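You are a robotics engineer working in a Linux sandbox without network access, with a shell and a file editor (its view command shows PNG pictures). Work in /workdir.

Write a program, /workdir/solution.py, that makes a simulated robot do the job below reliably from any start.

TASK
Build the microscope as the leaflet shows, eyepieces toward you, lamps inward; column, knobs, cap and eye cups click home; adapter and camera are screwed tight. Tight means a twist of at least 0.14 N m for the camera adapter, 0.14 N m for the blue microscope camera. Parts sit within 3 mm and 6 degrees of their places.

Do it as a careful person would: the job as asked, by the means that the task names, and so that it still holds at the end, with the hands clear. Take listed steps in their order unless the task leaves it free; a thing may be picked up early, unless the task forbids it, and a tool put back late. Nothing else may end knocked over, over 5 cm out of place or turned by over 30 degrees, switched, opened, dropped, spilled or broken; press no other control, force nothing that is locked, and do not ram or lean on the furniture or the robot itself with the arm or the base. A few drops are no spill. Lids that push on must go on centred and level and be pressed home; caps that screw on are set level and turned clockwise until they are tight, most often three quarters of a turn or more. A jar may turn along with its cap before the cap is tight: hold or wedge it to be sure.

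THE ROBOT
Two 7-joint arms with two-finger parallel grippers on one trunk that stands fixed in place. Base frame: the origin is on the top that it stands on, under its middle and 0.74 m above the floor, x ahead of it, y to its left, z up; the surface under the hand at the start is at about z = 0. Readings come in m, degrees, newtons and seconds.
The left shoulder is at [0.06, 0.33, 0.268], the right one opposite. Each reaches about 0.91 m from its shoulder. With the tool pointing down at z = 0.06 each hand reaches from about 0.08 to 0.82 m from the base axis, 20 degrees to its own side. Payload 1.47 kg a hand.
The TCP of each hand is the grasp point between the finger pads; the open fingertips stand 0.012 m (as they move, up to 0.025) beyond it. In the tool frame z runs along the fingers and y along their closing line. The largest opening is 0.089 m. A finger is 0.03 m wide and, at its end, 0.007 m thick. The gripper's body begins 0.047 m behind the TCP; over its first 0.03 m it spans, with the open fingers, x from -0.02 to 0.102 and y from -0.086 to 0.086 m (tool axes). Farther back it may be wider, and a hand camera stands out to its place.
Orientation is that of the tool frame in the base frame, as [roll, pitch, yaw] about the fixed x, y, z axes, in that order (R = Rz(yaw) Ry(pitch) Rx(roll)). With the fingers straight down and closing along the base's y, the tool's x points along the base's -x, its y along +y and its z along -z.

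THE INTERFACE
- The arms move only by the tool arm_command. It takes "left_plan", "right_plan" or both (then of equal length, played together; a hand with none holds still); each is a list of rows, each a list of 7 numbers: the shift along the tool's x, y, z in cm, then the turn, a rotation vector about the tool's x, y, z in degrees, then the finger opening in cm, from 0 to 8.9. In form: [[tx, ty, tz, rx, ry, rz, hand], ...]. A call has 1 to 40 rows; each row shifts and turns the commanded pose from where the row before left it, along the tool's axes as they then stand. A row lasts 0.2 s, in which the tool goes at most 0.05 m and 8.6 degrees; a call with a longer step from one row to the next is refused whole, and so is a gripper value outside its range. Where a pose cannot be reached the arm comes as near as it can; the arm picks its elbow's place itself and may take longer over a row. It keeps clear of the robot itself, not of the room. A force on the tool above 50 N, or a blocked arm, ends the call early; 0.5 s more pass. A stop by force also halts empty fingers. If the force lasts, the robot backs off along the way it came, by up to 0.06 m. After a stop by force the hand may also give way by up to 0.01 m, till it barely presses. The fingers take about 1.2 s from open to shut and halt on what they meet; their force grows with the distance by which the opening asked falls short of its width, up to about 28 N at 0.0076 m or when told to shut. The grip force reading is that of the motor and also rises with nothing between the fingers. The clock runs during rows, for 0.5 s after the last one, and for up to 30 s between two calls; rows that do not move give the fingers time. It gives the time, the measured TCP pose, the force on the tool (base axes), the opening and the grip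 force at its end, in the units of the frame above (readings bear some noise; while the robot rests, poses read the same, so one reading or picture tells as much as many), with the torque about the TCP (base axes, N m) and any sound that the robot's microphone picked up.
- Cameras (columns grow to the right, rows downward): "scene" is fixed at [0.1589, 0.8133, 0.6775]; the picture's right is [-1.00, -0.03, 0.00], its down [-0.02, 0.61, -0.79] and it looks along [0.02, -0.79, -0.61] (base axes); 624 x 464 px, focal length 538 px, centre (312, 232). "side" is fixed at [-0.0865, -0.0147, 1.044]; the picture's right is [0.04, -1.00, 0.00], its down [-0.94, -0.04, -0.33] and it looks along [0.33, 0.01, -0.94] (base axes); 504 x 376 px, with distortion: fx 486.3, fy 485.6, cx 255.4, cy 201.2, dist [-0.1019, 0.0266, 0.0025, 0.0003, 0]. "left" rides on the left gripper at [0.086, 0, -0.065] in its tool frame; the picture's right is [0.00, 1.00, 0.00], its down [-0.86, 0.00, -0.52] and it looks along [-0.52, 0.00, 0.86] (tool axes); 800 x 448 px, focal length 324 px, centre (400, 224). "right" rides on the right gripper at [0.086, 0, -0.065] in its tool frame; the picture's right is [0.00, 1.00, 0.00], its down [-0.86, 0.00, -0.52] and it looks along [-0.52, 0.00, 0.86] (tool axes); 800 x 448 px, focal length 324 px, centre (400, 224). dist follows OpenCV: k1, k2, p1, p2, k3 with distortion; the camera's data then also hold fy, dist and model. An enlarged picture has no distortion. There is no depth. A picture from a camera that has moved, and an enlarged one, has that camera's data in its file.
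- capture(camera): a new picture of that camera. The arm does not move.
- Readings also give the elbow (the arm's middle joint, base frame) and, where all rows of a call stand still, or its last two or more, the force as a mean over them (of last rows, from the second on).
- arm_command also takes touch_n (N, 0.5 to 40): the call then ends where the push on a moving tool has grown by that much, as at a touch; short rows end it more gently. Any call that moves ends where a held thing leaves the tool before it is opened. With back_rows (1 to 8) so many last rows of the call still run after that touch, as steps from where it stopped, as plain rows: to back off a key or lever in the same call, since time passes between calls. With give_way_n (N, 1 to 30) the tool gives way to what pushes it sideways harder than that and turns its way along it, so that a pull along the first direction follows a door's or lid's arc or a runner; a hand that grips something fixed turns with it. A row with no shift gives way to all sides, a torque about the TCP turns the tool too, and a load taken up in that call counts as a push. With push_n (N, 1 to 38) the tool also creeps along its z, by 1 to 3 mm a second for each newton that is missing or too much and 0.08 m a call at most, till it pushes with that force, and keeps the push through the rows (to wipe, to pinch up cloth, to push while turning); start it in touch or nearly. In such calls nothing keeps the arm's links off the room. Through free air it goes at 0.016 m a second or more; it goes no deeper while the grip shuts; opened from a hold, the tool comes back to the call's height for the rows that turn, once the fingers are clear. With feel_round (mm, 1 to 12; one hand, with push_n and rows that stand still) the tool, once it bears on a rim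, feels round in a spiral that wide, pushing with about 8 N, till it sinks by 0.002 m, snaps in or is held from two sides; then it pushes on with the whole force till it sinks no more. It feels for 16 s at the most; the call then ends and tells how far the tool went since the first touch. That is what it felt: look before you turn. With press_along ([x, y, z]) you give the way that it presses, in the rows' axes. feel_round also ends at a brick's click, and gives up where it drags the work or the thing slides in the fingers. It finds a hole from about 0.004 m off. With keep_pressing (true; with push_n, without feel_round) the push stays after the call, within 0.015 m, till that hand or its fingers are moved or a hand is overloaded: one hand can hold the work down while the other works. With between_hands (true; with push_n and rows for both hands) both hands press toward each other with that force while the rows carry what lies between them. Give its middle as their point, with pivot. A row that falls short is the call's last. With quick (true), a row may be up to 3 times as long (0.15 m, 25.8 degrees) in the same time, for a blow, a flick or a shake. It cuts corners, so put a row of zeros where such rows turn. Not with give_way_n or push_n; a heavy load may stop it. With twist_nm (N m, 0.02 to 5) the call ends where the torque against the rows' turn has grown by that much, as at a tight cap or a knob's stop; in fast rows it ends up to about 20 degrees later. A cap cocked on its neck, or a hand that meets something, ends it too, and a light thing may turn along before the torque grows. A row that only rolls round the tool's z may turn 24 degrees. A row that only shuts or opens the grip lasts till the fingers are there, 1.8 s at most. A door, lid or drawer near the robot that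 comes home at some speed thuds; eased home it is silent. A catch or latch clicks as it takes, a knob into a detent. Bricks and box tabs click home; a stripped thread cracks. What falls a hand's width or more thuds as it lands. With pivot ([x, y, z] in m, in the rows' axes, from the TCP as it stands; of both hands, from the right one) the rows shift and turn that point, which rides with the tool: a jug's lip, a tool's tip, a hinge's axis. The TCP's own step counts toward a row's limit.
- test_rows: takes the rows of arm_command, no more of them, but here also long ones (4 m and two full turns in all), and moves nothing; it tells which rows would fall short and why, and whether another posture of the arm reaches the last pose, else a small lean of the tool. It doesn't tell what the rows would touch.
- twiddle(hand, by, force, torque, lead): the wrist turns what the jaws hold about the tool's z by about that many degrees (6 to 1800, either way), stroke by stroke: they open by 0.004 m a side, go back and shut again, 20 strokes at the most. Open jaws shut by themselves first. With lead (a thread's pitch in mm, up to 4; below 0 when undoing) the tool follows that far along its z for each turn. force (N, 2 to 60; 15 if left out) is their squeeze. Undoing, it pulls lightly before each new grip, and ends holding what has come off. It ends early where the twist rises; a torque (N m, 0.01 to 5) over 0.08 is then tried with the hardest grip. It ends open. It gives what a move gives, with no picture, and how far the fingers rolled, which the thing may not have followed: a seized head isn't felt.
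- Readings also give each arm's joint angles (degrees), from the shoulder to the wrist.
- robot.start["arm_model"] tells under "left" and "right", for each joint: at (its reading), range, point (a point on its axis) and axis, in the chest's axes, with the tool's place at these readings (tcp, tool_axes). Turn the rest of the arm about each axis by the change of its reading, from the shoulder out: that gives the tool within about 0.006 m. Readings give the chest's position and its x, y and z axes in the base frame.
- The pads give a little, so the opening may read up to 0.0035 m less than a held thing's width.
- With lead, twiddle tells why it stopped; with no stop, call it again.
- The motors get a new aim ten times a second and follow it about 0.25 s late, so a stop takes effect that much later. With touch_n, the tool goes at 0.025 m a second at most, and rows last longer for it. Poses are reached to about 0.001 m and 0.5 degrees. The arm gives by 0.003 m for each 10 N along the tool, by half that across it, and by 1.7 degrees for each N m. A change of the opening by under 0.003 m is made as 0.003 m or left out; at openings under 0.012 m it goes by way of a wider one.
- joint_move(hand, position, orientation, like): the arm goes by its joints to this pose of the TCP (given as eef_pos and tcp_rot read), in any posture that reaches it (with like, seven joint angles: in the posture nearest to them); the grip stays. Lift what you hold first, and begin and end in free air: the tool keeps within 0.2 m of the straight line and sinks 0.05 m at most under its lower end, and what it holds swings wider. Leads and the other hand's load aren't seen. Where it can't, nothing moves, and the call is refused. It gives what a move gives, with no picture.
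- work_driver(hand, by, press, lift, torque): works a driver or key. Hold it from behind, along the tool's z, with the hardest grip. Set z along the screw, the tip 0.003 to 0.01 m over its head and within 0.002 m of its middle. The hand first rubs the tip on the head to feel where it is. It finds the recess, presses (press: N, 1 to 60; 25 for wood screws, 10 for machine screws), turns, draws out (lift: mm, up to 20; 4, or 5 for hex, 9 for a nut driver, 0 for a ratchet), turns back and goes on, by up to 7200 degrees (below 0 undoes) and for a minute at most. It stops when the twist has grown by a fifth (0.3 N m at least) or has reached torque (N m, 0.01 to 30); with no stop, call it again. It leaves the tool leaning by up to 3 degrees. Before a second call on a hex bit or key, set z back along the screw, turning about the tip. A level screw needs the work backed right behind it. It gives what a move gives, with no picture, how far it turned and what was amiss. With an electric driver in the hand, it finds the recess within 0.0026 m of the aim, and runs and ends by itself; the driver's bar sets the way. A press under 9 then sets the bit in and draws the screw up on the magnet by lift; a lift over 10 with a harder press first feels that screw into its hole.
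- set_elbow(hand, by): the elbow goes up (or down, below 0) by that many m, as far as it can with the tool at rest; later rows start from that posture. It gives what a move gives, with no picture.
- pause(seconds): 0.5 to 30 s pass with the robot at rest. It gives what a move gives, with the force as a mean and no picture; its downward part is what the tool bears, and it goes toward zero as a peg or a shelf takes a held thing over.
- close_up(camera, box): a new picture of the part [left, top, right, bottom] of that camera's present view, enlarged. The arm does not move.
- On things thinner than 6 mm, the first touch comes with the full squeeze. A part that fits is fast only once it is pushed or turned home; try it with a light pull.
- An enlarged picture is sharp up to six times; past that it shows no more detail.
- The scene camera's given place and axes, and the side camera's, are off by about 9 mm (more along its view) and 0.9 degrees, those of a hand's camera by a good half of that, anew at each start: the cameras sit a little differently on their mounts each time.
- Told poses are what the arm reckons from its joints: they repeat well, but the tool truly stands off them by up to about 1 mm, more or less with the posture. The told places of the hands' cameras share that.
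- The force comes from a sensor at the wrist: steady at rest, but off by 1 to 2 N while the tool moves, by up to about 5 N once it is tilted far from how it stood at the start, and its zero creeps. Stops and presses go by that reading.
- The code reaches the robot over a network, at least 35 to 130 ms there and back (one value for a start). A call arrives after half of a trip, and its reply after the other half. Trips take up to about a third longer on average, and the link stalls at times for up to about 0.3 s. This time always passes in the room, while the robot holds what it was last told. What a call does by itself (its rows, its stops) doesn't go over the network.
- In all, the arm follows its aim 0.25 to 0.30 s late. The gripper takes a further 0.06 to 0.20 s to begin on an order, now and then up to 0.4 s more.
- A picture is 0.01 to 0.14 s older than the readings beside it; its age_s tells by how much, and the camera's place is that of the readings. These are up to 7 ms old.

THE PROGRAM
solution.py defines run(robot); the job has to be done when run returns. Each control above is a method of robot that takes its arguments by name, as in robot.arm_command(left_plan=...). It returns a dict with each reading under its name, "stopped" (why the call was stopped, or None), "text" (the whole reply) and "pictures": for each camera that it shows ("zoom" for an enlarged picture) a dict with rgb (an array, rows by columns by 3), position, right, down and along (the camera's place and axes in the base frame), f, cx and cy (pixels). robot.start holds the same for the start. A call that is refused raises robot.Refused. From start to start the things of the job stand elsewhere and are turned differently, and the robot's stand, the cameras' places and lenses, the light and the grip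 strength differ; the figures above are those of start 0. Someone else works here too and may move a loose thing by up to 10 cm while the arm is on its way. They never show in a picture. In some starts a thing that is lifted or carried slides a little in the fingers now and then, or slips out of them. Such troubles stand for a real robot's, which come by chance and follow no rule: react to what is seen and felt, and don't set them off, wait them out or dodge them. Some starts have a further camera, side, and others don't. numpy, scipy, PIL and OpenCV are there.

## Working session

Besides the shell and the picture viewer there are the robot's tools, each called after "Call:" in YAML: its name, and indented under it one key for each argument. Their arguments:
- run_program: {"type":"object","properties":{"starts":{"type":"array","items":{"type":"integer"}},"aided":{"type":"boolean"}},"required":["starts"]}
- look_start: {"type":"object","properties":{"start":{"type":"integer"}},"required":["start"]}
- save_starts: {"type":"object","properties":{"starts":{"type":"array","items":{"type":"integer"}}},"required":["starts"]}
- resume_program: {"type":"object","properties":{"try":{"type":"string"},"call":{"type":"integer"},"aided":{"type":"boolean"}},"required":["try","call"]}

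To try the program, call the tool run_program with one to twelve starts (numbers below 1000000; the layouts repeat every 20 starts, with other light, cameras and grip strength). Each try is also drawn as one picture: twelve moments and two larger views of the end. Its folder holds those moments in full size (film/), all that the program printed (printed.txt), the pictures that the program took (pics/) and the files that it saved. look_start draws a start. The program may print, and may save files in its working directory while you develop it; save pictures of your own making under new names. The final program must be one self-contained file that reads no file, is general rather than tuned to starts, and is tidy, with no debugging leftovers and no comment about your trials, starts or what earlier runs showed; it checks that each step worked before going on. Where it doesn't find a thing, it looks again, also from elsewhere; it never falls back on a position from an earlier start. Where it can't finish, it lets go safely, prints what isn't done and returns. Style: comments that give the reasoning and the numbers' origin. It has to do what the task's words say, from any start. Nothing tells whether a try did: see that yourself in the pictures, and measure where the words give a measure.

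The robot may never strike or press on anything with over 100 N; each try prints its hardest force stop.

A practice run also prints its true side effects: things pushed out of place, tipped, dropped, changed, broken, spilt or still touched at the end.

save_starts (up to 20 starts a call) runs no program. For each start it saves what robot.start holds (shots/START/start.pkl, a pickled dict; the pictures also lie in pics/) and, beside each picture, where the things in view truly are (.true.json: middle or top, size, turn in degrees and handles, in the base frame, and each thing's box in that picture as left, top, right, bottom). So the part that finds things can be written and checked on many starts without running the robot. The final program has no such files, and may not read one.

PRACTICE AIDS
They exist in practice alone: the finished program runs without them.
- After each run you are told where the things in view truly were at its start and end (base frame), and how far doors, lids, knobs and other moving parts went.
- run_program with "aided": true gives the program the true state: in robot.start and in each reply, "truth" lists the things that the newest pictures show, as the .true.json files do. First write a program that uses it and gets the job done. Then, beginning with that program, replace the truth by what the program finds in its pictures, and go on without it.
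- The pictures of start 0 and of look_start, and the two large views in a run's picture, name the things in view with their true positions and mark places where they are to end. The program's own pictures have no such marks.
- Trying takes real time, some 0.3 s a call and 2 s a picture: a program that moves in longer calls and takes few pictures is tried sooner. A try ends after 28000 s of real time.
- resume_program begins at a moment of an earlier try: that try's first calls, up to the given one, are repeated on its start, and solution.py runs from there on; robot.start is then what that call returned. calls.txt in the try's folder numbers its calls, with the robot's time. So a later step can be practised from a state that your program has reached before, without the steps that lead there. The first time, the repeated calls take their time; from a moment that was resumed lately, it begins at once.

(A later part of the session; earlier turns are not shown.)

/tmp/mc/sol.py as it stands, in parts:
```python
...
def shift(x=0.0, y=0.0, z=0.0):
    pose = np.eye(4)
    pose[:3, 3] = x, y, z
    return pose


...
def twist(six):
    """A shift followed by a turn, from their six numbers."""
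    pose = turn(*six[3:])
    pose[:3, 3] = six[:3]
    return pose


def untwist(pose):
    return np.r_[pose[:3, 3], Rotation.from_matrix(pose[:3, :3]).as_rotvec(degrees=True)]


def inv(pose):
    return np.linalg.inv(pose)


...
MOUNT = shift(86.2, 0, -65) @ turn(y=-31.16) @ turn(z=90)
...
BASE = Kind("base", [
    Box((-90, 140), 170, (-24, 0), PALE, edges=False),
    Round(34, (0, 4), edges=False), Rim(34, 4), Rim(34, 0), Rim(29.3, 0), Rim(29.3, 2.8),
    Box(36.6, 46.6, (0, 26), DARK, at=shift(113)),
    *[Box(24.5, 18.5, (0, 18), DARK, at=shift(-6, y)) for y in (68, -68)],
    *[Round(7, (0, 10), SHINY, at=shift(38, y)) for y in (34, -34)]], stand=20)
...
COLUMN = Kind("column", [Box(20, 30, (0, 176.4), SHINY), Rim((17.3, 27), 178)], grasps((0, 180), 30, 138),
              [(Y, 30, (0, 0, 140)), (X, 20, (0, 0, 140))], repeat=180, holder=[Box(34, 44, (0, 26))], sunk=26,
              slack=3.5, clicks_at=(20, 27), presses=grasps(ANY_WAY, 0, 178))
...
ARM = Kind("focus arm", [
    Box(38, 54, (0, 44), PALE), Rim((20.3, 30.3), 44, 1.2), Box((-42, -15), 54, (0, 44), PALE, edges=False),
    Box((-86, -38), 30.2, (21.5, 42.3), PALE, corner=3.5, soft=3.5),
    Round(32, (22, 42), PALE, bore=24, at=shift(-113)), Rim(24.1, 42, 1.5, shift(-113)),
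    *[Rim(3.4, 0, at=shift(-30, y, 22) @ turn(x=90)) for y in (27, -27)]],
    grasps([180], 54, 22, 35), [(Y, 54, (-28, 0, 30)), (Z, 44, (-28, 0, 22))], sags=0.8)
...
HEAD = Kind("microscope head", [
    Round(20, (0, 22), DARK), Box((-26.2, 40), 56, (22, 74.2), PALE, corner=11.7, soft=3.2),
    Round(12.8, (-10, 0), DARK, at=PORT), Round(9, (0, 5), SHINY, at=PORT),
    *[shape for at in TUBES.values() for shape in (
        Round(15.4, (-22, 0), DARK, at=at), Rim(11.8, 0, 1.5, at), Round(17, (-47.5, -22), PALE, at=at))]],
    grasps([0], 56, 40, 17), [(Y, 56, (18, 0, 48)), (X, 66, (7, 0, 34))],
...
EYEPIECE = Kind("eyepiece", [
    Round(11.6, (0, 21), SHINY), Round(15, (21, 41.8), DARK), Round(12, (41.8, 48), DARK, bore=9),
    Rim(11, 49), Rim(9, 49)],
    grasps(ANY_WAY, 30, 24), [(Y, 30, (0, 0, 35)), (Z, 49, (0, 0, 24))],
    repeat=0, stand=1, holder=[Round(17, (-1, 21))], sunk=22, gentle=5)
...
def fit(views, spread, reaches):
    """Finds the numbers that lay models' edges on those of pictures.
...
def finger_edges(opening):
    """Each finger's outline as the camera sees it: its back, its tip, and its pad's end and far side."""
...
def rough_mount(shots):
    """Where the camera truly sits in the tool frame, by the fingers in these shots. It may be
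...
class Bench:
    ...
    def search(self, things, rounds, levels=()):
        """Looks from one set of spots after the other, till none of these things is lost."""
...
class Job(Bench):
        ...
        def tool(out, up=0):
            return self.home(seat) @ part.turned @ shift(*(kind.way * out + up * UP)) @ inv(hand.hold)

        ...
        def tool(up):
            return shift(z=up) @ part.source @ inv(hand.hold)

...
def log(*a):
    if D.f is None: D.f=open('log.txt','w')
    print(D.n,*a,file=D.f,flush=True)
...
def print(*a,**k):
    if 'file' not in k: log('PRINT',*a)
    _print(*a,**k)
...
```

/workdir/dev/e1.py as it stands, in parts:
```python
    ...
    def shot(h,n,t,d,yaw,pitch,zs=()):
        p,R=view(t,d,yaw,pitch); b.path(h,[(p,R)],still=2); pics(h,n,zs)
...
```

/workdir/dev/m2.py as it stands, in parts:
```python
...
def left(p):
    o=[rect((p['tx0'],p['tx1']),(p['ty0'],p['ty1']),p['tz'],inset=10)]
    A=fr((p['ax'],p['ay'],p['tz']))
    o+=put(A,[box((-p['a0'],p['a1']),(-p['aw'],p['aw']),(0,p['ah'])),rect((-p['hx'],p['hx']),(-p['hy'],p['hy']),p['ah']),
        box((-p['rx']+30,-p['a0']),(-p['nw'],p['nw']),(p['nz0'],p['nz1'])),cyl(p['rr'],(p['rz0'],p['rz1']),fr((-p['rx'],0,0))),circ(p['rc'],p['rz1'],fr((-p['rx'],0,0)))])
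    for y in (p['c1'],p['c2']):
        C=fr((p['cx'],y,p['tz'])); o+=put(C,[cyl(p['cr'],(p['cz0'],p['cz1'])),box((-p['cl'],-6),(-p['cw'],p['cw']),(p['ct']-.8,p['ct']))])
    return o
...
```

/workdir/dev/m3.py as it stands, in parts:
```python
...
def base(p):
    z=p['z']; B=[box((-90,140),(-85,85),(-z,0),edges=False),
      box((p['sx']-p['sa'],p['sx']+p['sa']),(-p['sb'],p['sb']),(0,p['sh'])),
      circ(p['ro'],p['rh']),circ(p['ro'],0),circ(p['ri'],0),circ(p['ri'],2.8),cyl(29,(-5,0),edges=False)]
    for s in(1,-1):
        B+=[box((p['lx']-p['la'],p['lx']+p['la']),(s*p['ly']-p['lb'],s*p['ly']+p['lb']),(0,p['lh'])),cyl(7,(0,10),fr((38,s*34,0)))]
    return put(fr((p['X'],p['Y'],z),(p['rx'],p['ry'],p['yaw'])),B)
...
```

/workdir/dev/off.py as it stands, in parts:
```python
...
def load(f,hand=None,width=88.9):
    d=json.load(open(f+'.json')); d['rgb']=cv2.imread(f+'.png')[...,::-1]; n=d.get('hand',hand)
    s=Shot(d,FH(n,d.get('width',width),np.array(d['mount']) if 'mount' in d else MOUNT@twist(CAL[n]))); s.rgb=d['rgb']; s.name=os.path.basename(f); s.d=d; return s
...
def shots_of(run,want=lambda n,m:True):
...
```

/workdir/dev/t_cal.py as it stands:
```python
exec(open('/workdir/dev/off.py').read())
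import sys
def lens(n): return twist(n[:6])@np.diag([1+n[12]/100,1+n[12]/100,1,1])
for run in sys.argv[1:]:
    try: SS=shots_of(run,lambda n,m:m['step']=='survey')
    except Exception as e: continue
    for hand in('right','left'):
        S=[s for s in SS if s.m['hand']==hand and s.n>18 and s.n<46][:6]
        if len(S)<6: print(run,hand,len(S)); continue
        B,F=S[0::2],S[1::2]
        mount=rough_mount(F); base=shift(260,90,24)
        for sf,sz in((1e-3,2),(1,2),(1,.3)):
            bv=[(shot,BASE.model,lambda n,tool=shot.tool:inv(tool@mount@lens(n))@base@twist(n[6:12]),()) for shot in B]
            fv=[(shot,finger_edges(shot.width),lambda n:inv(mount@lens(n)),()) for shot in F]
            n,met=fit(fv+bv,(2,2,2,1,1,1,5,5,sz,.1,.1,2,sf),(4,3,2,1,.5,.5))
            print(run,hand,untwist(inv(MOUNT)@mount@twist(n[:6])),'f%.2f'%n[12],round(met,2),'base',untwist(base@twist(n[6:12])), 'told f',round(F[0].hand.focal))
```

```bash
cd /workdir; cat dev/t_cal2.py | head -30; python3 dev/t_cal.py 037_start1 037_start2 037_start10 037_start12 031_start7 030_start3 030_start4 2>&1 | awk 'NR%3==1' | cut -c1-200
```

```text
exec(open('/workdir/dev/off.py').read())
run='037_start2'
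SS=shots_of(run,lambda n,m:m['step']=='survey' and 33<n<44)
B,F=SS[0::2],SS[1::2]
mount,met=fine_mount(F,B,shift(260,90,24))
ims=[]
for s in SS: s.hand.mount=mount
for s in B:
    p,m=refine(BASE.model,shift(260,90,22),[s],shift(260,90,22),(2,2,2,.01,.01,.5)); print(untwist(p),m, untwist(s.tool))
    ims.append(overlay(s,[(BASE.model,shift(260.1,90.2,22.1)@turn(z=.15))]))
for s in F: ims.append(overlay(s,[(finger_edges(s.width),s.tool)]))
sheet([ims[i] for i in(0,3,1,4,2,5)])
037_start1 right [ 0.68  4.76  0.29 -0.38  0.38 -0.49] f-0.00 0.83 base [260.43  90.71  24.12  -0.02   0.01   0.07] told f 324
037_start1 left [ 3.81 -0.5  -0.98  0.35  0.55  0.15] f0.00 0.82 base [260.55  90.08  23.14  -0.    -0.02   0.05] told f 324
037_start2 right [ 0.06 -3.12 -0.88 -0.02 -0.21  0.04] f0.00 0.85 base [259.89  89.79  23.92   0.    -0.02   0.05] told f 324
037_start2 left [  1.65   6.33 -12.64   0.92   0.32   0.11] f0.00 0.73 base [260.09  90.19  22.18   0.02  -0.03   0.15] told f 324
037_start10 right [ 4.83 -1.36 -1.38  0.45  0.03  0.27] f0.00 0.87 base [259.14  90.49  24.38   0.02  -0.02   0.16] told f 324
037_start10 left [-6.28 -1.56  1.89  0.55 -0.07 -0.2 ] f-0.00 0.87 base [259.61  90.5   23.7    0.02  -0.01  -0.  ] told f 324
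037_start12 right [ 2.57 -1.16 10.07  0.14  0.03 -0.1 ] f-0.00 0.87 base [260.39  89.88  24.36  -0.03   0.02   0.13] told f 324
037_start12 left [ 2.78  3.28  4.66 -0.08 -0.14 -0.2 ] f0.00 0.87 base [260.75  89.78  24.03  -0.02  -0.04   0.  ] told f 324
031_start7 right 0
030_start3 right [-0.03  0.31  4.92  0.17 -0.36 -0.01] f0.14 0.89 base [261.    90.45  24.12  -0.    -0.03   0.04] told f 324
030_start3 left [ 0.7  -0.28  8.51  0.25 -0.09  0.29] f-0.09 0.87 base [261.57  90.48  23.75   0.01  -0.03  -0.  ] told f 324
030_start4 right [ 3.96 -2.56  1.29  0.31 -0.62 -0.01] f-0.02 0.89 base [259.44  89.08  24.49  -0.02  -0.03   0.03] told f 324
030_start4 left [ 1.66  0.53  5.3   0.37  0.18 -0.09] f-0.12 0.88 base [259.56  89.13  23.54  -0.02   0.01   0.06] told f 324
```

```bash
cd /workdir; python3 - <<'E'
import re,glob,numpy as np
Q={'l':[],'r':[]}
for f in glob.glob('runs/03*/log.txt'):
    for l in open(f):
        m=re.search(r' ([lr]) swing .* q \[([^\]]*)\]',l)
        if m: Q[m[1]].append([*map(int,m[2].split())])
    n=sum('REFUSED' in l for l in open(f)); print(f,n)
for h in Q:
    q=np.array(Q[h]); print(h,len(q)); 
    for p in(0,1,5,50,95,99,100): print(p,np.percentile(q,p,axis=0).round())
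E
python3 - <<'E'
import pickle
S=pickle.load(open('/workdir/runs/037_start2/state_5.pkl','rb')); print(S['static']['arm_model']['left']['range'])
E
```

```text
runs/037_start2/log.txt 34
runs/030_start4/log.txt 0
runs/035_start7/log.txt 0
runs/037_start10/log.txt 1
runs/033_start7/log.txt 0
runs/031_start7/log.txt 0
runs/030_start1/log.txt 0
runs/036_start7/log.txt 0
runs/037_start12/log.txt 0
runs/030_start3/log.txt 0
runs/034_start7/log.txt 4
runs/037_start1/log.txt 1
runs/032_start7/log.txt 0
runs/030_start7/log.txt 0
l 619
0 [ -58.  -85.  -40.   64.  -42.   38. -164.]
1 [ -50.  -80.  -40.   92.  -39.   39. -159.]
5 [ -49.  -51.   -5.  102.  -32.   48. -147.]
50 [ 35. -20.   0. 130.   0.  83.  31.]
95 [ 87.   6.  19. 162.  47. 108. 152.]
99 [114.  25.  21. 168.  73. 116. 154.]
100 [143.  46.  40. 175.  73. 120. 162.]
r 559
0 [ -14.  -56.  -38.   39.  -21.   25. -169.]
1 [ -10.  -54.  -18.   63.  -20.   33. -147.]
5 [  -5.  -45.   -4.   83.  -20.   44. -127.]
50 [ 46. -11.   2. 112.   0.  91.  33.]
95 [ 65.  20.  40. 158.  89. 105. 154.]
99 [ 85.  33.  40. 167. 105. 111. 157.]
100 [103.  62.  40. 169. 108. 119. 162.]
[[-175.0, 175.0], [-116.0, 118.0], [-175.0, 175.0], [-3.0, 181.0], [-175.0, 175.0], [-95.0, 178.0], [-175.0, 175.0]]
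```

```bash
cd /workdir; python3 dev/t_cal.py 037_start2 037_start1 2>&1 | cut -c1-200; grep -n "MOUNT" runs/037_start2/log.txt; grep -E "SEE" runs/037_start2/log.txt | awk '$1<260' | sed 's/  */ /g' | sed 's/met \[\([0-9.]*\)[^]]*\]/met \1/' | cut -c1-170
```

```text
037_start2 right [ 0.06 -3.12 -0.88 -0.02 -0.21  0.04] f0.00 0.85 base [259.89  89.79  23.92   0.    -0.02   0.05] told f 324
037_start2 right [ 0.05 -3.19 -0.6  -0.06 -0.21  0.04] f0.22 0.85 base [259.88  89.78  24.18   0.    -0.01   0.05] told f 324
037_start2 right [ 0.06 -3.15 -0.74 -0.04 -0.21  0.04] f0.11 0.84 base [259.89  89.79  24.03   0.    -0.02   0.05] told f 324
037_start2 left [  1.65   6.33 -12.64   0.92   0.32   0.11] f0.00 0.73 base [260.09  90.19  22.18   0.02  -0.03   0.15] told f 324
037_start2 left [  1.64   6.07 -11.9    0.8    0.33   0.1 ] f0.56 0.73 base [260.1   90.2   22.81   0.02  -0.05   0.16] told f 324
037_start2 left [  1.64   5.78 -11.07   0.66   0.33   0.1 ] f1.21 0.71 base [260.08  90.18  23.83   0.02  -0.04   0.17] told f 324
037_start1 right [ 0.68  4.76  0.29 -0.38  0.38 -0.49] f-0.00 0.83 base [260.43  90.71  24.12  -0.02   0.01   0.07] told f 324
037_start1 right [ 0.67  4.98 -0.45 -0.25  0.38 -0.49] f-0.60 0.84 base [260.44  90.75  23.46  -0.02   0.01   0.06] told f 324
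037_start1 right [ 0.66  4.87 -0.14 -0.32  0.39 -0.49] f-0.35 0.84 base [260.42  90.74  23.94  -0.01   0.01   0.06] told f 324
037_start1 left [ 3.81 -0.5  -0.98  0.35  0.55  0.15] f0.00 0.82 base [260.55  90.08  23.14  -0.    -0.02   0.05] told f 324
037_start1 left [ 3.81 -0.61 -0.59  0.28  0.55  0.15] f0.31 0.82 base [260.54  90.08  23.51   0.    -0.01   0.05] told f 324
037_start1 left [ 3.81 -0.72 -0.24  0.22  0.55  0.15] f0.59 0.82 base [260.53  90.08  23.92   0.    -0.     0.06] told f 324
18:30 MOUNT [0.06, -3.11, -0.88, -0.02, -0.21, 0.04] 0.85
26:43 MOUNT [1.65, 6.32, -12.64, 0.92, 0.32, 0.11] 0.73
43 SEE base [3, 5, 7, 9, 12, 14, 16, 18] True met 0.56 moved [ 0.8 2.6 -4.8 -0. 0. -0.3] at [260.5 91.6 19.2 -0. 0. -0.3]
46 SEE stage plate [46] True met 0.97 moved [-1.4 -1.4 -1.3 -0. -0. 0. ] at [202.8 250.7 2.7 -0. -0. -0. ]
48 SEE stage plate [48] True met 0.97 moved [-0.9 0.5 -0.2 0. -0. 0. ] at [202. 251.1 2.5 -0. -0. -0. ]
48 SEE stage plate [46, 48] True met 0.78 moved [ 0.9 -0.4 0.4 -0. -0. 0. ] at [202.9 250.7 2.9 -0. -0. -0. ]
53 SEE base [53] True met 0.54 moved [-2.1 -1.4 2.7 0. 0. 0.4] at [258.4 90.3 21.9 0. 0. 0. ]
56 SEE base [53, 56] True met 0.73 moved [ 0.4 -0.1 0.9 0. -0.1 0.2] at [258.8 90.1 22.8 0. -0.1 0.2]
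66 SEE base [66] True met 0.95 moved [-0.5 0.2 -0.1 -0. -0. -0.1] at [258.3 90.3 22.7 -0. -0.1 0.1]
66 SEE stage plate [66] True met 0.99 moved [-0.9 0.4 -0.4 -0.6 -1. 0. ] at [257.6 90.7 22.4 -0.6 -1.1 0.2]
70 SEE stage clip [70] True met 0.95 moved [ 0.7 -2.3 -0.3 0.1 -0.6 0.9] at [215. 389.7 5.7 0.1 -0.6 0.7]
72 SEE stage clip [72] True met 0.8 moved [ 0. 0. 0.3 0.5 -0.3 -0.5] at [215. 389.7 6. 0.6 -0.9 0.2]
72 SEE stage clip [70, 72] True met 0.93 moved [ 0.6 0.4 0.3 0. -0. 0.9] at [215.6 390.1 6.2 0.6 -0.9 1.1]
77 SEE base [77] True met 0.97 moved [ 0.4 -0.1 -0. -0. -0. 0.2] at [258.6 90.1 22.6 -0. -0.1 0.3]
80 SEE base [77, 80] True met 0.79 moved [ 0.1 -0. 0.2 -0.1 -0. 0.1] at [258.6 90. 22.7 -0.1 -0.2 0.4]
115 SEE base [115] True met 0.96 moved [-0.4 -0.2 -0.4 0. -0. -0. ] at [258.3 89.8 22.3 -0.1 -0.2 0.4]
115 SEE stage clip [115] True met 0.91 moved [ 0.6 -0.2 -0.6 0.1 -0.2 -2.5] at [296.4 56. 23.2 -0. -0.3 -36.9]
118 SEE stage clip [118] True met 0.97 moved [-0.6 -2.8 -0.2 -0. -0.5 -0.2] at [215.1 334.3 5.8 -0. -0.5 0.1]
120 SEE stage clip [120] True met 0.93 moved [-0.6 0.6 -0.3 -0.1 -1. -0.1] at [214.5 334.9 5.5 -0.1 -1.5 0. ]
120 SEE stage clip [118, 120] True met 0.93 moved [ 1.5 -0.3 0.5 0.3 -0.6 0.6] at [216. 334.6 6. 0.2 -2.1 0.6]
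125 SEE base [125] True met 0.94 moved [ 0.9 -0.7 0.3 0. -0. -0.1] at [259.2 89.2 22.6 -0. -0.2 0.3]
128 SEE base [125, 128] True met 0.91 moved [ 0. -0. 0.1 0.1 -0. -0. ] at [259.1 89.2 22.7 0. -0.2 0.2]
163 SEE base [163] True met 0.94 moved [-0.2 -0.3 -0.3 0.1 -0. 0.1] at [259. 88.8 22.4 0.1 -0.3 0.3]
163 SEE stage clip [163] True met 0.91 moved [-0.9 -0.9 0.1 0.1 -0.7 1. ] at [296.5 123.3 24. 0.3 -0.9 36.1]
167 SEE column [167] True met 1.0 moved [ 0.8 -2.4 -1.1 -0.1 -0.3 -0. ] at [370.6 401.5 2.9 -0.1 -0.3 0.1]
169 SEE column [169] True met 0.87 moved [-0.8 0.1 -0.7 0. -0.2 0.1] at [369.8 401.6 2.2 -0.1 -0.5 0.2]
169 SEE column [167, 169] True met 0.88 moved [ 0.7 -0.1 -0.1 -0. 0. -0.1] at [370.5 401.5 2.1 -0.1 -0.5 0.1]
174 SEE base [174] True met 0.82 moved [ 1.6 0.4 -0.9 -0. -0. -0.1] at [260.6 89.5 21.4 0.1 -0.3 0.2]
177 SEE base [174, 177] True met 0.81 moved [-0. -0. -0.1 -0. -0. 0. ] at [260.6 89.4 21.2 0.1 -0.3 0.2]
189 SEE base [189] True met 0.9 moved [-0.1 -0. -0.9 -0. -0.1 -0.4] at [260.6 90.1 20.2 0. -0.4 -0.1]
189 SEE column [189] True met 0.92 moved [-0.3 -0.4 0.2 -0.1 -0.1 0.1] at [373.6 89.8 22. -0.1 -0.4 -0.2]
193 SEE height spacer [193] True met 0.93 moved [-0.5 -0.7 -1.1 -0. 0. -0. ] at [267.7 243.7 2.9 -0. -0. -3.2]
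195 SEE height spacer [195] True met 0.86 moved [-0. 0.7 -0.2 -0. -0. 0. ] at [267.7 244.4 2.8 -0. -0. -3.2]
195 SEE height spacer [193, 195] True met 0.89 moved [ 0. -0.6 0. -0. 0. -0. ] at [267.7 243.8 2.8 -0. 0. -3.2]
200 SEE column [200] True met 0.92 moved [ 0.4 2.2 0.8 -0. 0. -0.3] at [373.9 92.2 21.8 0. -0.4 -0.4]
203 SEE column [200, 203] True met 0.87 moved [ 0. -0.6 0.8 -0. 0.1 0. ] at [373.7 91.5 22.5 0. -0.3 -0.4]
214 SEE column [214] True met 0.99 moved [-0.1 -0.6 -0. 0. 0.1 0. ] at [373.5 90.9 20.9 0. -0.3 -0.4]
214 SEE height spacer [214] True met 0.96 moved [ 0.2 0.1 1.4 -0.5 0.3 0.2] at [373. 90.7 48.3 -0.5 -0.1 -0.3]
218 SEE focus arm [218] True met 0.82 moved [ 0.5 -2. -1.2 0. 0. 0.1] at [403.1 314.5 2.8 0. 0. 0.2]
220 SEE focus arm [220] True met 0.76 moved [ 0.8 -0.2 0. 0. 0. 0.1] at [403.9 314.4 2.8 0. 0. 0.3]
220 SEE focus arm [218, 220] True met 0.71 moved [-0.7 0.1 -0. -0. 0. -0.1] at [403.2 314.4 2.8 0. 0.1 0.2]
225 SEE column [225] True met 0.64 moved [ 1.5 -0.6 -0.1 -0. 0. 0.4] at [375. 90.3 20.9 0. -0.3 -0. ]
228 SEE column [225, 228] True met 0.63 moved [ 0. -0. -0. -0. 0. 0.1] at [375. 90.2 20.8 0. -0.3 0. ]
```

```bash
cd /workdir; ls shots | tr '\n' ' '; python3 - <<'E'
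import glob,json,collections
C=collections.Counter()
for f in glob.glob('runs/*/pics/000_left.json')+glob.glob('runs/*/pics/000_right.json')+glob.glob('shots/*/pics/*left.json')+glob.glob('shots/*/pics/*right.json'):
    d=json.load(open(f)); C[(round(d['f'],1),d['cx'],d['cy'],tuple(sorted(d)))]+=1
for k,v in C.items(): print(v,k)
E
```

```text
0 1 10 11 12 13 14 15 16 17 18 19 2 3 4 5 6 7 8 9 120 (324.3, 400.0, 224.0, ('age_s', 'along', 'cx', 'cy', 'down', 'f', 'position', 'right'))
```

```bash
cd /workdir; ls runs/037_start2 | head -30; python3 - <<'E'
import json,glob
f=sorted(glob.glob('/workdir/shots/2/pics/*scene*.true.json'))[0]
d=json.load(open(f)); print(type(d)); 
for t in (d if isinstance(d,list) else d.get('things',d)): print(str(t)[:230])
E
cat runs/037_start2/pics/$(ls runs/037_start2/pics | grep json | sed -n 12p)
```

```text
calls.txt
film
film.png
log.txt
meta.pkl
pics
printed.txt
solution.py
state_0.pkl
state_1.pkl
state_10.pkl
state_11.pkl
state_12.pkl
state_13.pkl
state_14.pkl
state_15.pkl
state_16.pkl
state_2.pkl
state_3.pkl
state_4.pkl
state_5.pkl
state_6.pkl
state_7.pkl
state_8.pkl
state_9.pkl
<class 'dict'>
{'name': 'stage plate', 'centre': [0.205, 0.25, 0.009], 'size': [0.058, 0.058, 0.01], 'yaw': -90.0, 'tilt': 0, 'foot_top_z': [0.004, 0.014], 'box': [316, 326, 351, 357]}
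{'name': 'stage clip', 'centre': [0.203, 0.335, 0.019], 'size': [0.013, 0.036, 0.025], 'yaw': -90.0, 'tilt': 0, 'foot_top_z': [0.006, 0.031], 'box': [324, 374, 348, 387]}
{'name': 'stage clip', 'centre': [0.203, 0.39, 0.019], 'size': [0.013, 0.036, 0.025], 'yaw': -90.0, 'tilt': 0, 'foot_top_z': [0.006, 0.031], 'box': [325, 407, 351, 421]}
{'name': 'spot lamp', 'centre': [0.272, -0.158, 0.045], 'size': [0.031, 0.02, 0.082], 'yaw': -90.0, 'tilt': 1, 'foot_top_z': [0.004, 0.086], 'box': [293, 168, 302, 195]}
{'name': 'spot lamp', 'centre': [0.272, -0.224, 0.045], 'size': [0.031, 0.02, 0.082], 'yaw': -90.0, 'tilt': 1, 'foot_top_z': [0.004, 0.086], 'box': [294, 152, 303, 179]}
{'name': 'height spacer', 'centre': [0.268, 0.243, 0.025], 'size': [0.044, 0.034, 0.042], 'yaw': -93.0, 'tilt': 0, 'foot_top_z': [0.004, 0.046], 'box': [283, 313, 306, 351]}
{'name': 'focus arm', 'centre': [0.34, 0.314, 0.026], 'size': [0.064, 0.164, 0.044], 'yaw': -90.0, 'tilt': 0, 'foot_top_z': [0.004, 0.048], 'box': [189, 343, 301, 392]}
{'name': 'objective lens', 'centre': [0.387, -0.062, 0.03], 'size': [0.058, 0.058, 0.052], 'yaw': -93.0, 'tilt': 0, 'foot_top_z': [0.004, 0.056], 'box': [227, 197, 256, 232]}
{'name': 'microscope head', 'centre': [0.379, -0.178, 0.056], 'size': [0.096, 0.102, 0.101], 'yaw': -90.0, 'tilt': 0, 'foot_top_z': [0.006, 0.107], 'box': [225, 146, 273, 191]}
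{'name': 'eyepiece', 'centre': [0.198, -0.148, 0.03], 'size': [0.03, 0.03, 0.049], 'yaw': -90.0, 'tilt': 0, 'foot_top_z': [0.005, 0.054], 'box': [324, 179, 338, 197]}
{'name': 'eyepiece', 'centre': [0.198, -0.214, 0.03], 'size': [0.03, 0.03, 0.049], 'yaw': -90.0, 'tilt': 0, 'foot_top_z': [0.005, 0.054], 'box': [324, 163, 337, 180]}
{'name': 'microscope column', 'centre': [0.37, 0.402, 0.093], 'size': [0.03, 0.02, 0.178], 'yaw': -90.0, 'tilt': 0, 'foot_top_z': [0.004, 0.182], 'box': [195, 344, 229, 432]}
{'name': 'focus knob', 'centre': [0.19, -0.075, 0.021], 'size': [0.034, 0.034, 0.028], 'yaw': 0.0, 'tilt': 90, 'foot_top_z': [0.001, 0.041], 'box': [328, 208, 344, 225]}
{'name': 'focus knob', 'centre': [0.256, -0.065, 0.021], 'size': [0.034, 0.034, 0.028], 'yaw': 0.0, 'tilt': 90, 'foot_top_z': [0.001, 0.041], 'box': [297, 208, 313, 225]}
{'name': 'column cap', 'centre': [0.351, 0.241, 0.011], 'size': [0.038, 0.028, 0.014], 'yaw': -76.0, 'tilt': 0, 'foot_top_z': [0.004, 0.018], 'box': [236, 324, 256, 350]}
{'name': 'rubber eye cup', 'centre': [0.198, -0.292, 0.013], 'size': [0.036, 0.036, 0.018], 'yaw': -90.0, 'tilt': 0, 'foot_top_z': [0.004, 0.022], 'box': [322, 156, 337, 167]}
{"position": [0.2694, -0.271, 0.38], "right": [-1.0, -0.0012, 0.0009], "down": [-0.0012, 1.0, 0.003], "along": [-0.0009, 0.003, -1.0], "f": 324.3, "cx": 400.0, "cy": 224.0, "age_s": 0.107}
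```

```bash
cd /workdir; cat > dev/t_cal3.py <<'E'
exec(open('/workdir/dev/off.py').read())
import sys
def lens(n): return twist(n[:6])@np.diag([1+n[12]/100,1+n[12]/100,1,1])
for run in sys.argv[1:]:
    SS=shots_of(run,lambda n,m:m['step'] in('survey','column','focus arm','right clip','left clip','left lamp','right lamp','head','left eyepiece'))
    for hand in('right','left'):
        S=[s for s in SS if s.m['hand']==hand and s.m['step']=='survey' and s.n>18 and s.n<46][:6]
        W=[s for s in SS if s.m['hand']==hand and s.n<=18]
        B,F=S[0::2],S[1::2]
        mount=rough_mount(F); base=shift(260,90,24)
        known=[(COLUMN,shift(370,402,4)),(ARM,shift(403.7,314,4)),(HEAD,shift(391,-178,6)),(EYEPIECE,shift(198,-148,5)),(EYEPIECE,shift(198,-214,5))]
        for name,sf,sz,wide in(('as is',1e-3,2,0),('z',1e-3,.3,0),('wide',1e-3,2,1),('wide f',1,2,1),('wide f z',1,.3,1)):
            bv=[(shot,BASE.model,lambda n,tool=shot.tool:inv(tool@mount@lens(n))@base@twist(n[6:12]),()) for shot in B+W*wide]
            fv=[(shot,finger_edges(shot.width),lambda n:inv(mount@lens(n)),()) for shot in F]
            n,met=fit(fv+bv,(2,2,2,1,1,1,5,5,sz,.1,.1,2,sf),(4,3,2,1,.5,.5))
            M=mount@lens(n); e=[]
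            for k,p in known:
                v=[(s,k.model,lambda m,tool=s.tool:inv(tool@M)@p@shift(*m),()) for s in W]
                m,mt=fit(v,(3,3,3),(4,3,2,1,1))
                if mt>.45: e.append(m.round(1).tolist())
            print(run,hand,'%-9s'%name,untwist(inv(MOUNT)@mount@twist(n[:6])),'f%.2f'%n[12],round(met,2),'base',untwist(base@twist(n[6:12]))[:3],e)
E
python3 dev/t_cal3.py 037_start2 037_start1 037_start12 037_start10 2>&1 | cut -c1-230
```

```text
037_start2 right as is     [ 0.06 -3.12 -0.88 -0.02 -0.21  0.04] f0.00 0.85 base [259.89  89.79  23.92] [[-0.3, -0.5, 0.9], [0.4, -1.3, 0.1], [0.3, -1.3, 0.2]]
037_start2 right z         [ 0.06 -3.12 -0.89 -0.02 -0.21  0.04] f0.00 0.85 base [259.89  89.79  23.95] [[-0.3, -0.5, 0.9], [0.4, -1.3, 0.2], [0.3, -1.3, 0.2]]
037_start2 right wide      [-0.12 -3.54 -1.14 -0.12 -0.15 -0.04] f0.00 0.75 base [259.85  89.67  23.8 ] [[-0.2, -0.3, 0.8], [0.3, -1.2, 0.8], [0.2, -1.4, 0.2]]
037_start2 right wide f    [-0.13 -3.28 -0.35 -0.1  -0.16 -0.05] f0.44 0.77 base [259.87  89.72  24.31] [[-0.2, -0.2, 1.3], [0.4, -1.0, 1.4], [0.2, -1.3, 0.8]]
037_start2 right wide f z  [-0.12 -3.28 -0.4  -0.09 -0.16 -0.04] f0.40 0.76 base [259.86  89.72  24.16] [[-0.2, -0.2, 1.2], [0.3, -1.1, 1.3], [0.2, -1.3, 0.8]]
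037_start2 left as is     [  1.65   6.33 -12.64   0.92   0.32   0.11] f0.00 0.73 base [260.09  90.19  22.18] [[-0.2, 1.9, -2.7], [-1.1, 2.4, -0.8]]
037_start2 left z         [  1.9    6.05 -12.58   0.76   0.22   0.13] f0.00 0.64 base [260.26  89.9   23.68] [[-0.3, 1.7, -3.0], [-1.5, 1.7, -1.3], [-4.1, 3.7, -0.8]]
037_start2 left wide      [  2.33   5.54 -12.47   0.53   0.07   0.31] f0.00 0.69 base [259.29  90.56  21.51] [[-0.1, 1.0, -3.8], [-1.4, 0.6, -2.0], [4.3, 2.3, -1.1]]
037_start2 left wide f    [  1.94   5.58 -10.67   0.57   0.24   0.24] f1.55 0.77 base [260.09  90.3   24.18] [[0.1, 1.1, -2.4], [-0.9, 0.8, 1.7], [4.8, 0.6, -0.1]]
037_start2 left wide f z  [  1.93   5.59 -10.7    0.58   0.24   0.24] f1.52 0.76 base [260.09  90.3   24.05] [[0.1, 1.2, -2.4], [-0.9, 0.8, 1.6], [4.8, 0.7, -0.2]]
037_start1 right as is     [ 0.68  4.76  0.29 -0.38  0.38 -0.49] f-0.00 0.83 base [260.43  90.71  24.12] [[0.2, 1.1, 0.4], [0.6, 0.6, 0.6], [1.0, 0.3, 0.5]]
037_start1 right z         [ 0.69  4.77  0.29 -0.38  0.37 -0.48] f-0.00 0.82 base [260.44  90.71  24.03] [[0.2, 1.1, 0.4], [0.6, 0.6, 0.6], [1.0, 0.3, 0.5]]
037_start1 right wide      [ 0.55  4.87  0.34 -0.33  0.43 -0.52] f-0.00 0.81 base [260.44  90.9   24.2 ] [[0.1, 0.9, 0.2], [0.4, 0.3, 0.6], [0.9, 0.1, 0.7]]
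037_start1 right wide f    [ 0.6   4.92 -0.15 -0.29  0.4  -0.54] f-0.36 0.81 base [260.47  90.66  23.34] [[0.3, 0.8, -0.3], [0.5, 0.1, -0.1], [1.1, -0.1, 0.1]]
037_start1 right wide f z  [ 0.59  4.89 -0.08 -0.31  0.41 -0.54] f-0.29 0.82 base [260.44  90.69  23.74] [[0.2, 0.9, -0.2], [0.5, 0.2, 0.1], [1.0, -0.0, 0.2]]
037_start1 left as is     [ 3.81 -0.5  -0.98  0.35  0.55  0.15] f0.00 0.82 base [260.55  90.08  23.14] [[0.1, 0.3, -0.6], [-0.7, 0.4, 0.3]]
037_start1 left z         [ 3.79 -0.55 -1.03  0.32  0.56  0.14] f0.00 0.81 base [260.55  90.06  23.55] [[0.0, 0.2, -0.4], [-0.7, 0.2, 0.3]]
037_start1 left wide      [ 3.94 -0.49 -0.96  0.36  0.51  0.22] f0.00 0.75 base [260.53  90.09  22.89] [[0.6, 0.7, -1.3], [-0.7, 0.5, 0.3]]
037_start1 left wide f    [ 3.94 -0.48 -0.94  0.36  0.51  0.22] f0.01 0.75 base [260.53  90.09  22.91] [[0.6, 0.7, -1.3], [-0.7, 0.5, 0.3]]
037_start1 left wide f z  [ 3.94 -0.51 -0.78  0.33  0.51  0.22] f0.13 0.75 base [260.55  90.05  23.49] [[0.6, 0.6, -1.3], [-0.7, 0.3, 0.6]]
037_start12 right as is     [ 2.57 -1.16 10.07  0.14  0.03 -0.1 ] f-0.00 0.87 base [260.39  89.88  24.36] [[-0.4, 0.4, 1.2], [0.3, -0.4, 1.0], [0.5, -0.1, 1.4]]
037_start12 right z         [ 2.56 -1.15 10.09  0.15  0.04 -0.1 ] f-0.00 0.87 base [260.39  89.87  24.21] [[-0.4, 0.3, 1.2], [0.2, -0.4, 1.0], [0.5, -0.2, 1.4]]
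037_start12 right wide      [ 2.61 -1.17 10.05  0.15  0.02 -0.08] f0.00 0.85 base [260.37  89.88  24.13] [[-0.5, 0.3, 1.2], [0.3, -0.4, 0.9], [0.5, -0.2, 1.4]]
037_start12 right wide f    [ 2.59 -1.29 10.43  0.08  0.03 -0.09] f0.33 0.85 base [260.36  89.88  24.49] [[-0.5, 0.5, 1.6], [0.2, -0.1, 1.6], [0.5, 0.1, 1.9]]
037_start12 right wide f z  [ 2.59 -1.28 10.38  0.1   0.03 -0.09] f0.28 0.86 base [260.36  89.87  24.24] [[-0.5, 0.5, 1.6], [0.2, -0.2, 1.5], [0.5, 0.0, 1.9]]
037_start12 left as is     [ 2.78  3.28  4.66 -0.08 -0.14 -0.2 ] f0.00 0.87 base [260.75  89.78  24.03] [[0.7, -0.3, 0.3], [-0.0, -0.3, 0.5]]
037_start12 left z         [ 2.78  3.28  4.66 -0.08 -0.14 -0.2 ] f0.00 0.87 base [260.75  89.78  24.02] [[0.7, -0.3, 0.3], [-0.0, -0.3, 0.5]]
037_start12 left wide      [ 2.84  3.44  4.82 -0.02 -0.16 -0.17] f-0.00 0.84 base [260.76  89.78  23.67] [[0.7, -0.3, 0.3], [-0.1, -0.0, 0.4]]
037_start12 left wide f    [ 2.85  3.39  4.48 -0.02 -0.16 -0.17] f-0.18 0.84 base [260.73  89.81  23.43] [[0.7, -0.2, 0.3], [-0.1, 0.0, 0.1]]
037_start12 left wide f z  [ 2.85  3.37  4.54 -0.03 -0.16 -0.17] f-0.13 0.84 base [260.75  89.8   23.72] [[0.7, -0.3, 0.3], [-0.1, -0.1, 0.2]]
037_start10 right as is     [ 4.83 -1.36 -1.38  0.45  0.03  0.27] f0.00 0.87 base [259.14  90.49  24.38] [[-2.1, 0.9, 0.9], [-1.2, -0.1, 1.3], [-0.5, -0.1, 1.4]]
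037_start10 right z         [ 4.83 -1.33 -1.35  0.47  0.03  0.27] f-0.00 0.87 base [259.14  90.49  24.22] [[-2.1, 0.8, 0.9], [-1.2, -0.2, 1.3], [-0.5, -0.2, 1.4]]
037_start10 right wide      [ 4.87 -1.43 -1.45  0.44  0.02  0.28] f0.00 0.8 base [259.12  90.49  24.29] [[-2.1, 0.9, 1.0], [-1.2, -0.1, 1.4], [-0.5, -0.1, 1.4]]
037_start10 right wide f    [ 4.85 -1.53 -0.82  0.37  0.03  0.27] f0.46 0.8 base [259.12  90.49  24.77] [[-2.1, 1.2, 1.7], [-1.1, 0.2, 2.2], [-0.6, 0.1, 1.8]]
037_start10 right wide f z  [ 4.85 -1.45 -1.09  0.42  0.03  0.27] f0.24 0.8 base [259.11  90.47  24.32] [[-2.1, 1.0, 1.4], [-1.1, 0.0, 1.8], [-0.6, -0.0, 1.7]]
037_start10 left as is     [-6.28 -1.56  1.89  0.55 -0.07 -0.2 ] f-0.00 0.87 base [259.61  90.5   23.7 ] [[-0.4, 0.4, 0.9], [-1.3, 0.8, 0.9]]
037_start10 left z         [-6.29 -1.58  1.88  0.54 -0.07 -0.2 ] f0.00 0.87 base [259.61  90.49  23.85] [[-0.4, 0.4, 0.9], [-1.3, 0.7, 0.9]]
037_start10 left wide      [-6.27 -1.53  1.9   0.57 -0.08 -0.2 ] f-0.00 0.83 base [259.62  90.49  23.46] [[-0.4, 0.5, 1.0], [-1.3, 0.9, 0.9]]
037_start10 left wide f    [-6.28 -1.54  1.85  0.57 -0.08 -0.21] f-0.03 0.84 base [259.62  90.5   23.42] [[-0.4, 0.5, 1.0], [-1.3, 0.9, 0.9]]
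037_start10 left wide f z  [-6.28 -1.56  1.94  0.55 -0.07 -0.2 ] f0.04 0.84 base [259.61  90.48  23.73] [[-0.4, 0.4, 1.0], [-1.3, 0.8, 1.0]]
```

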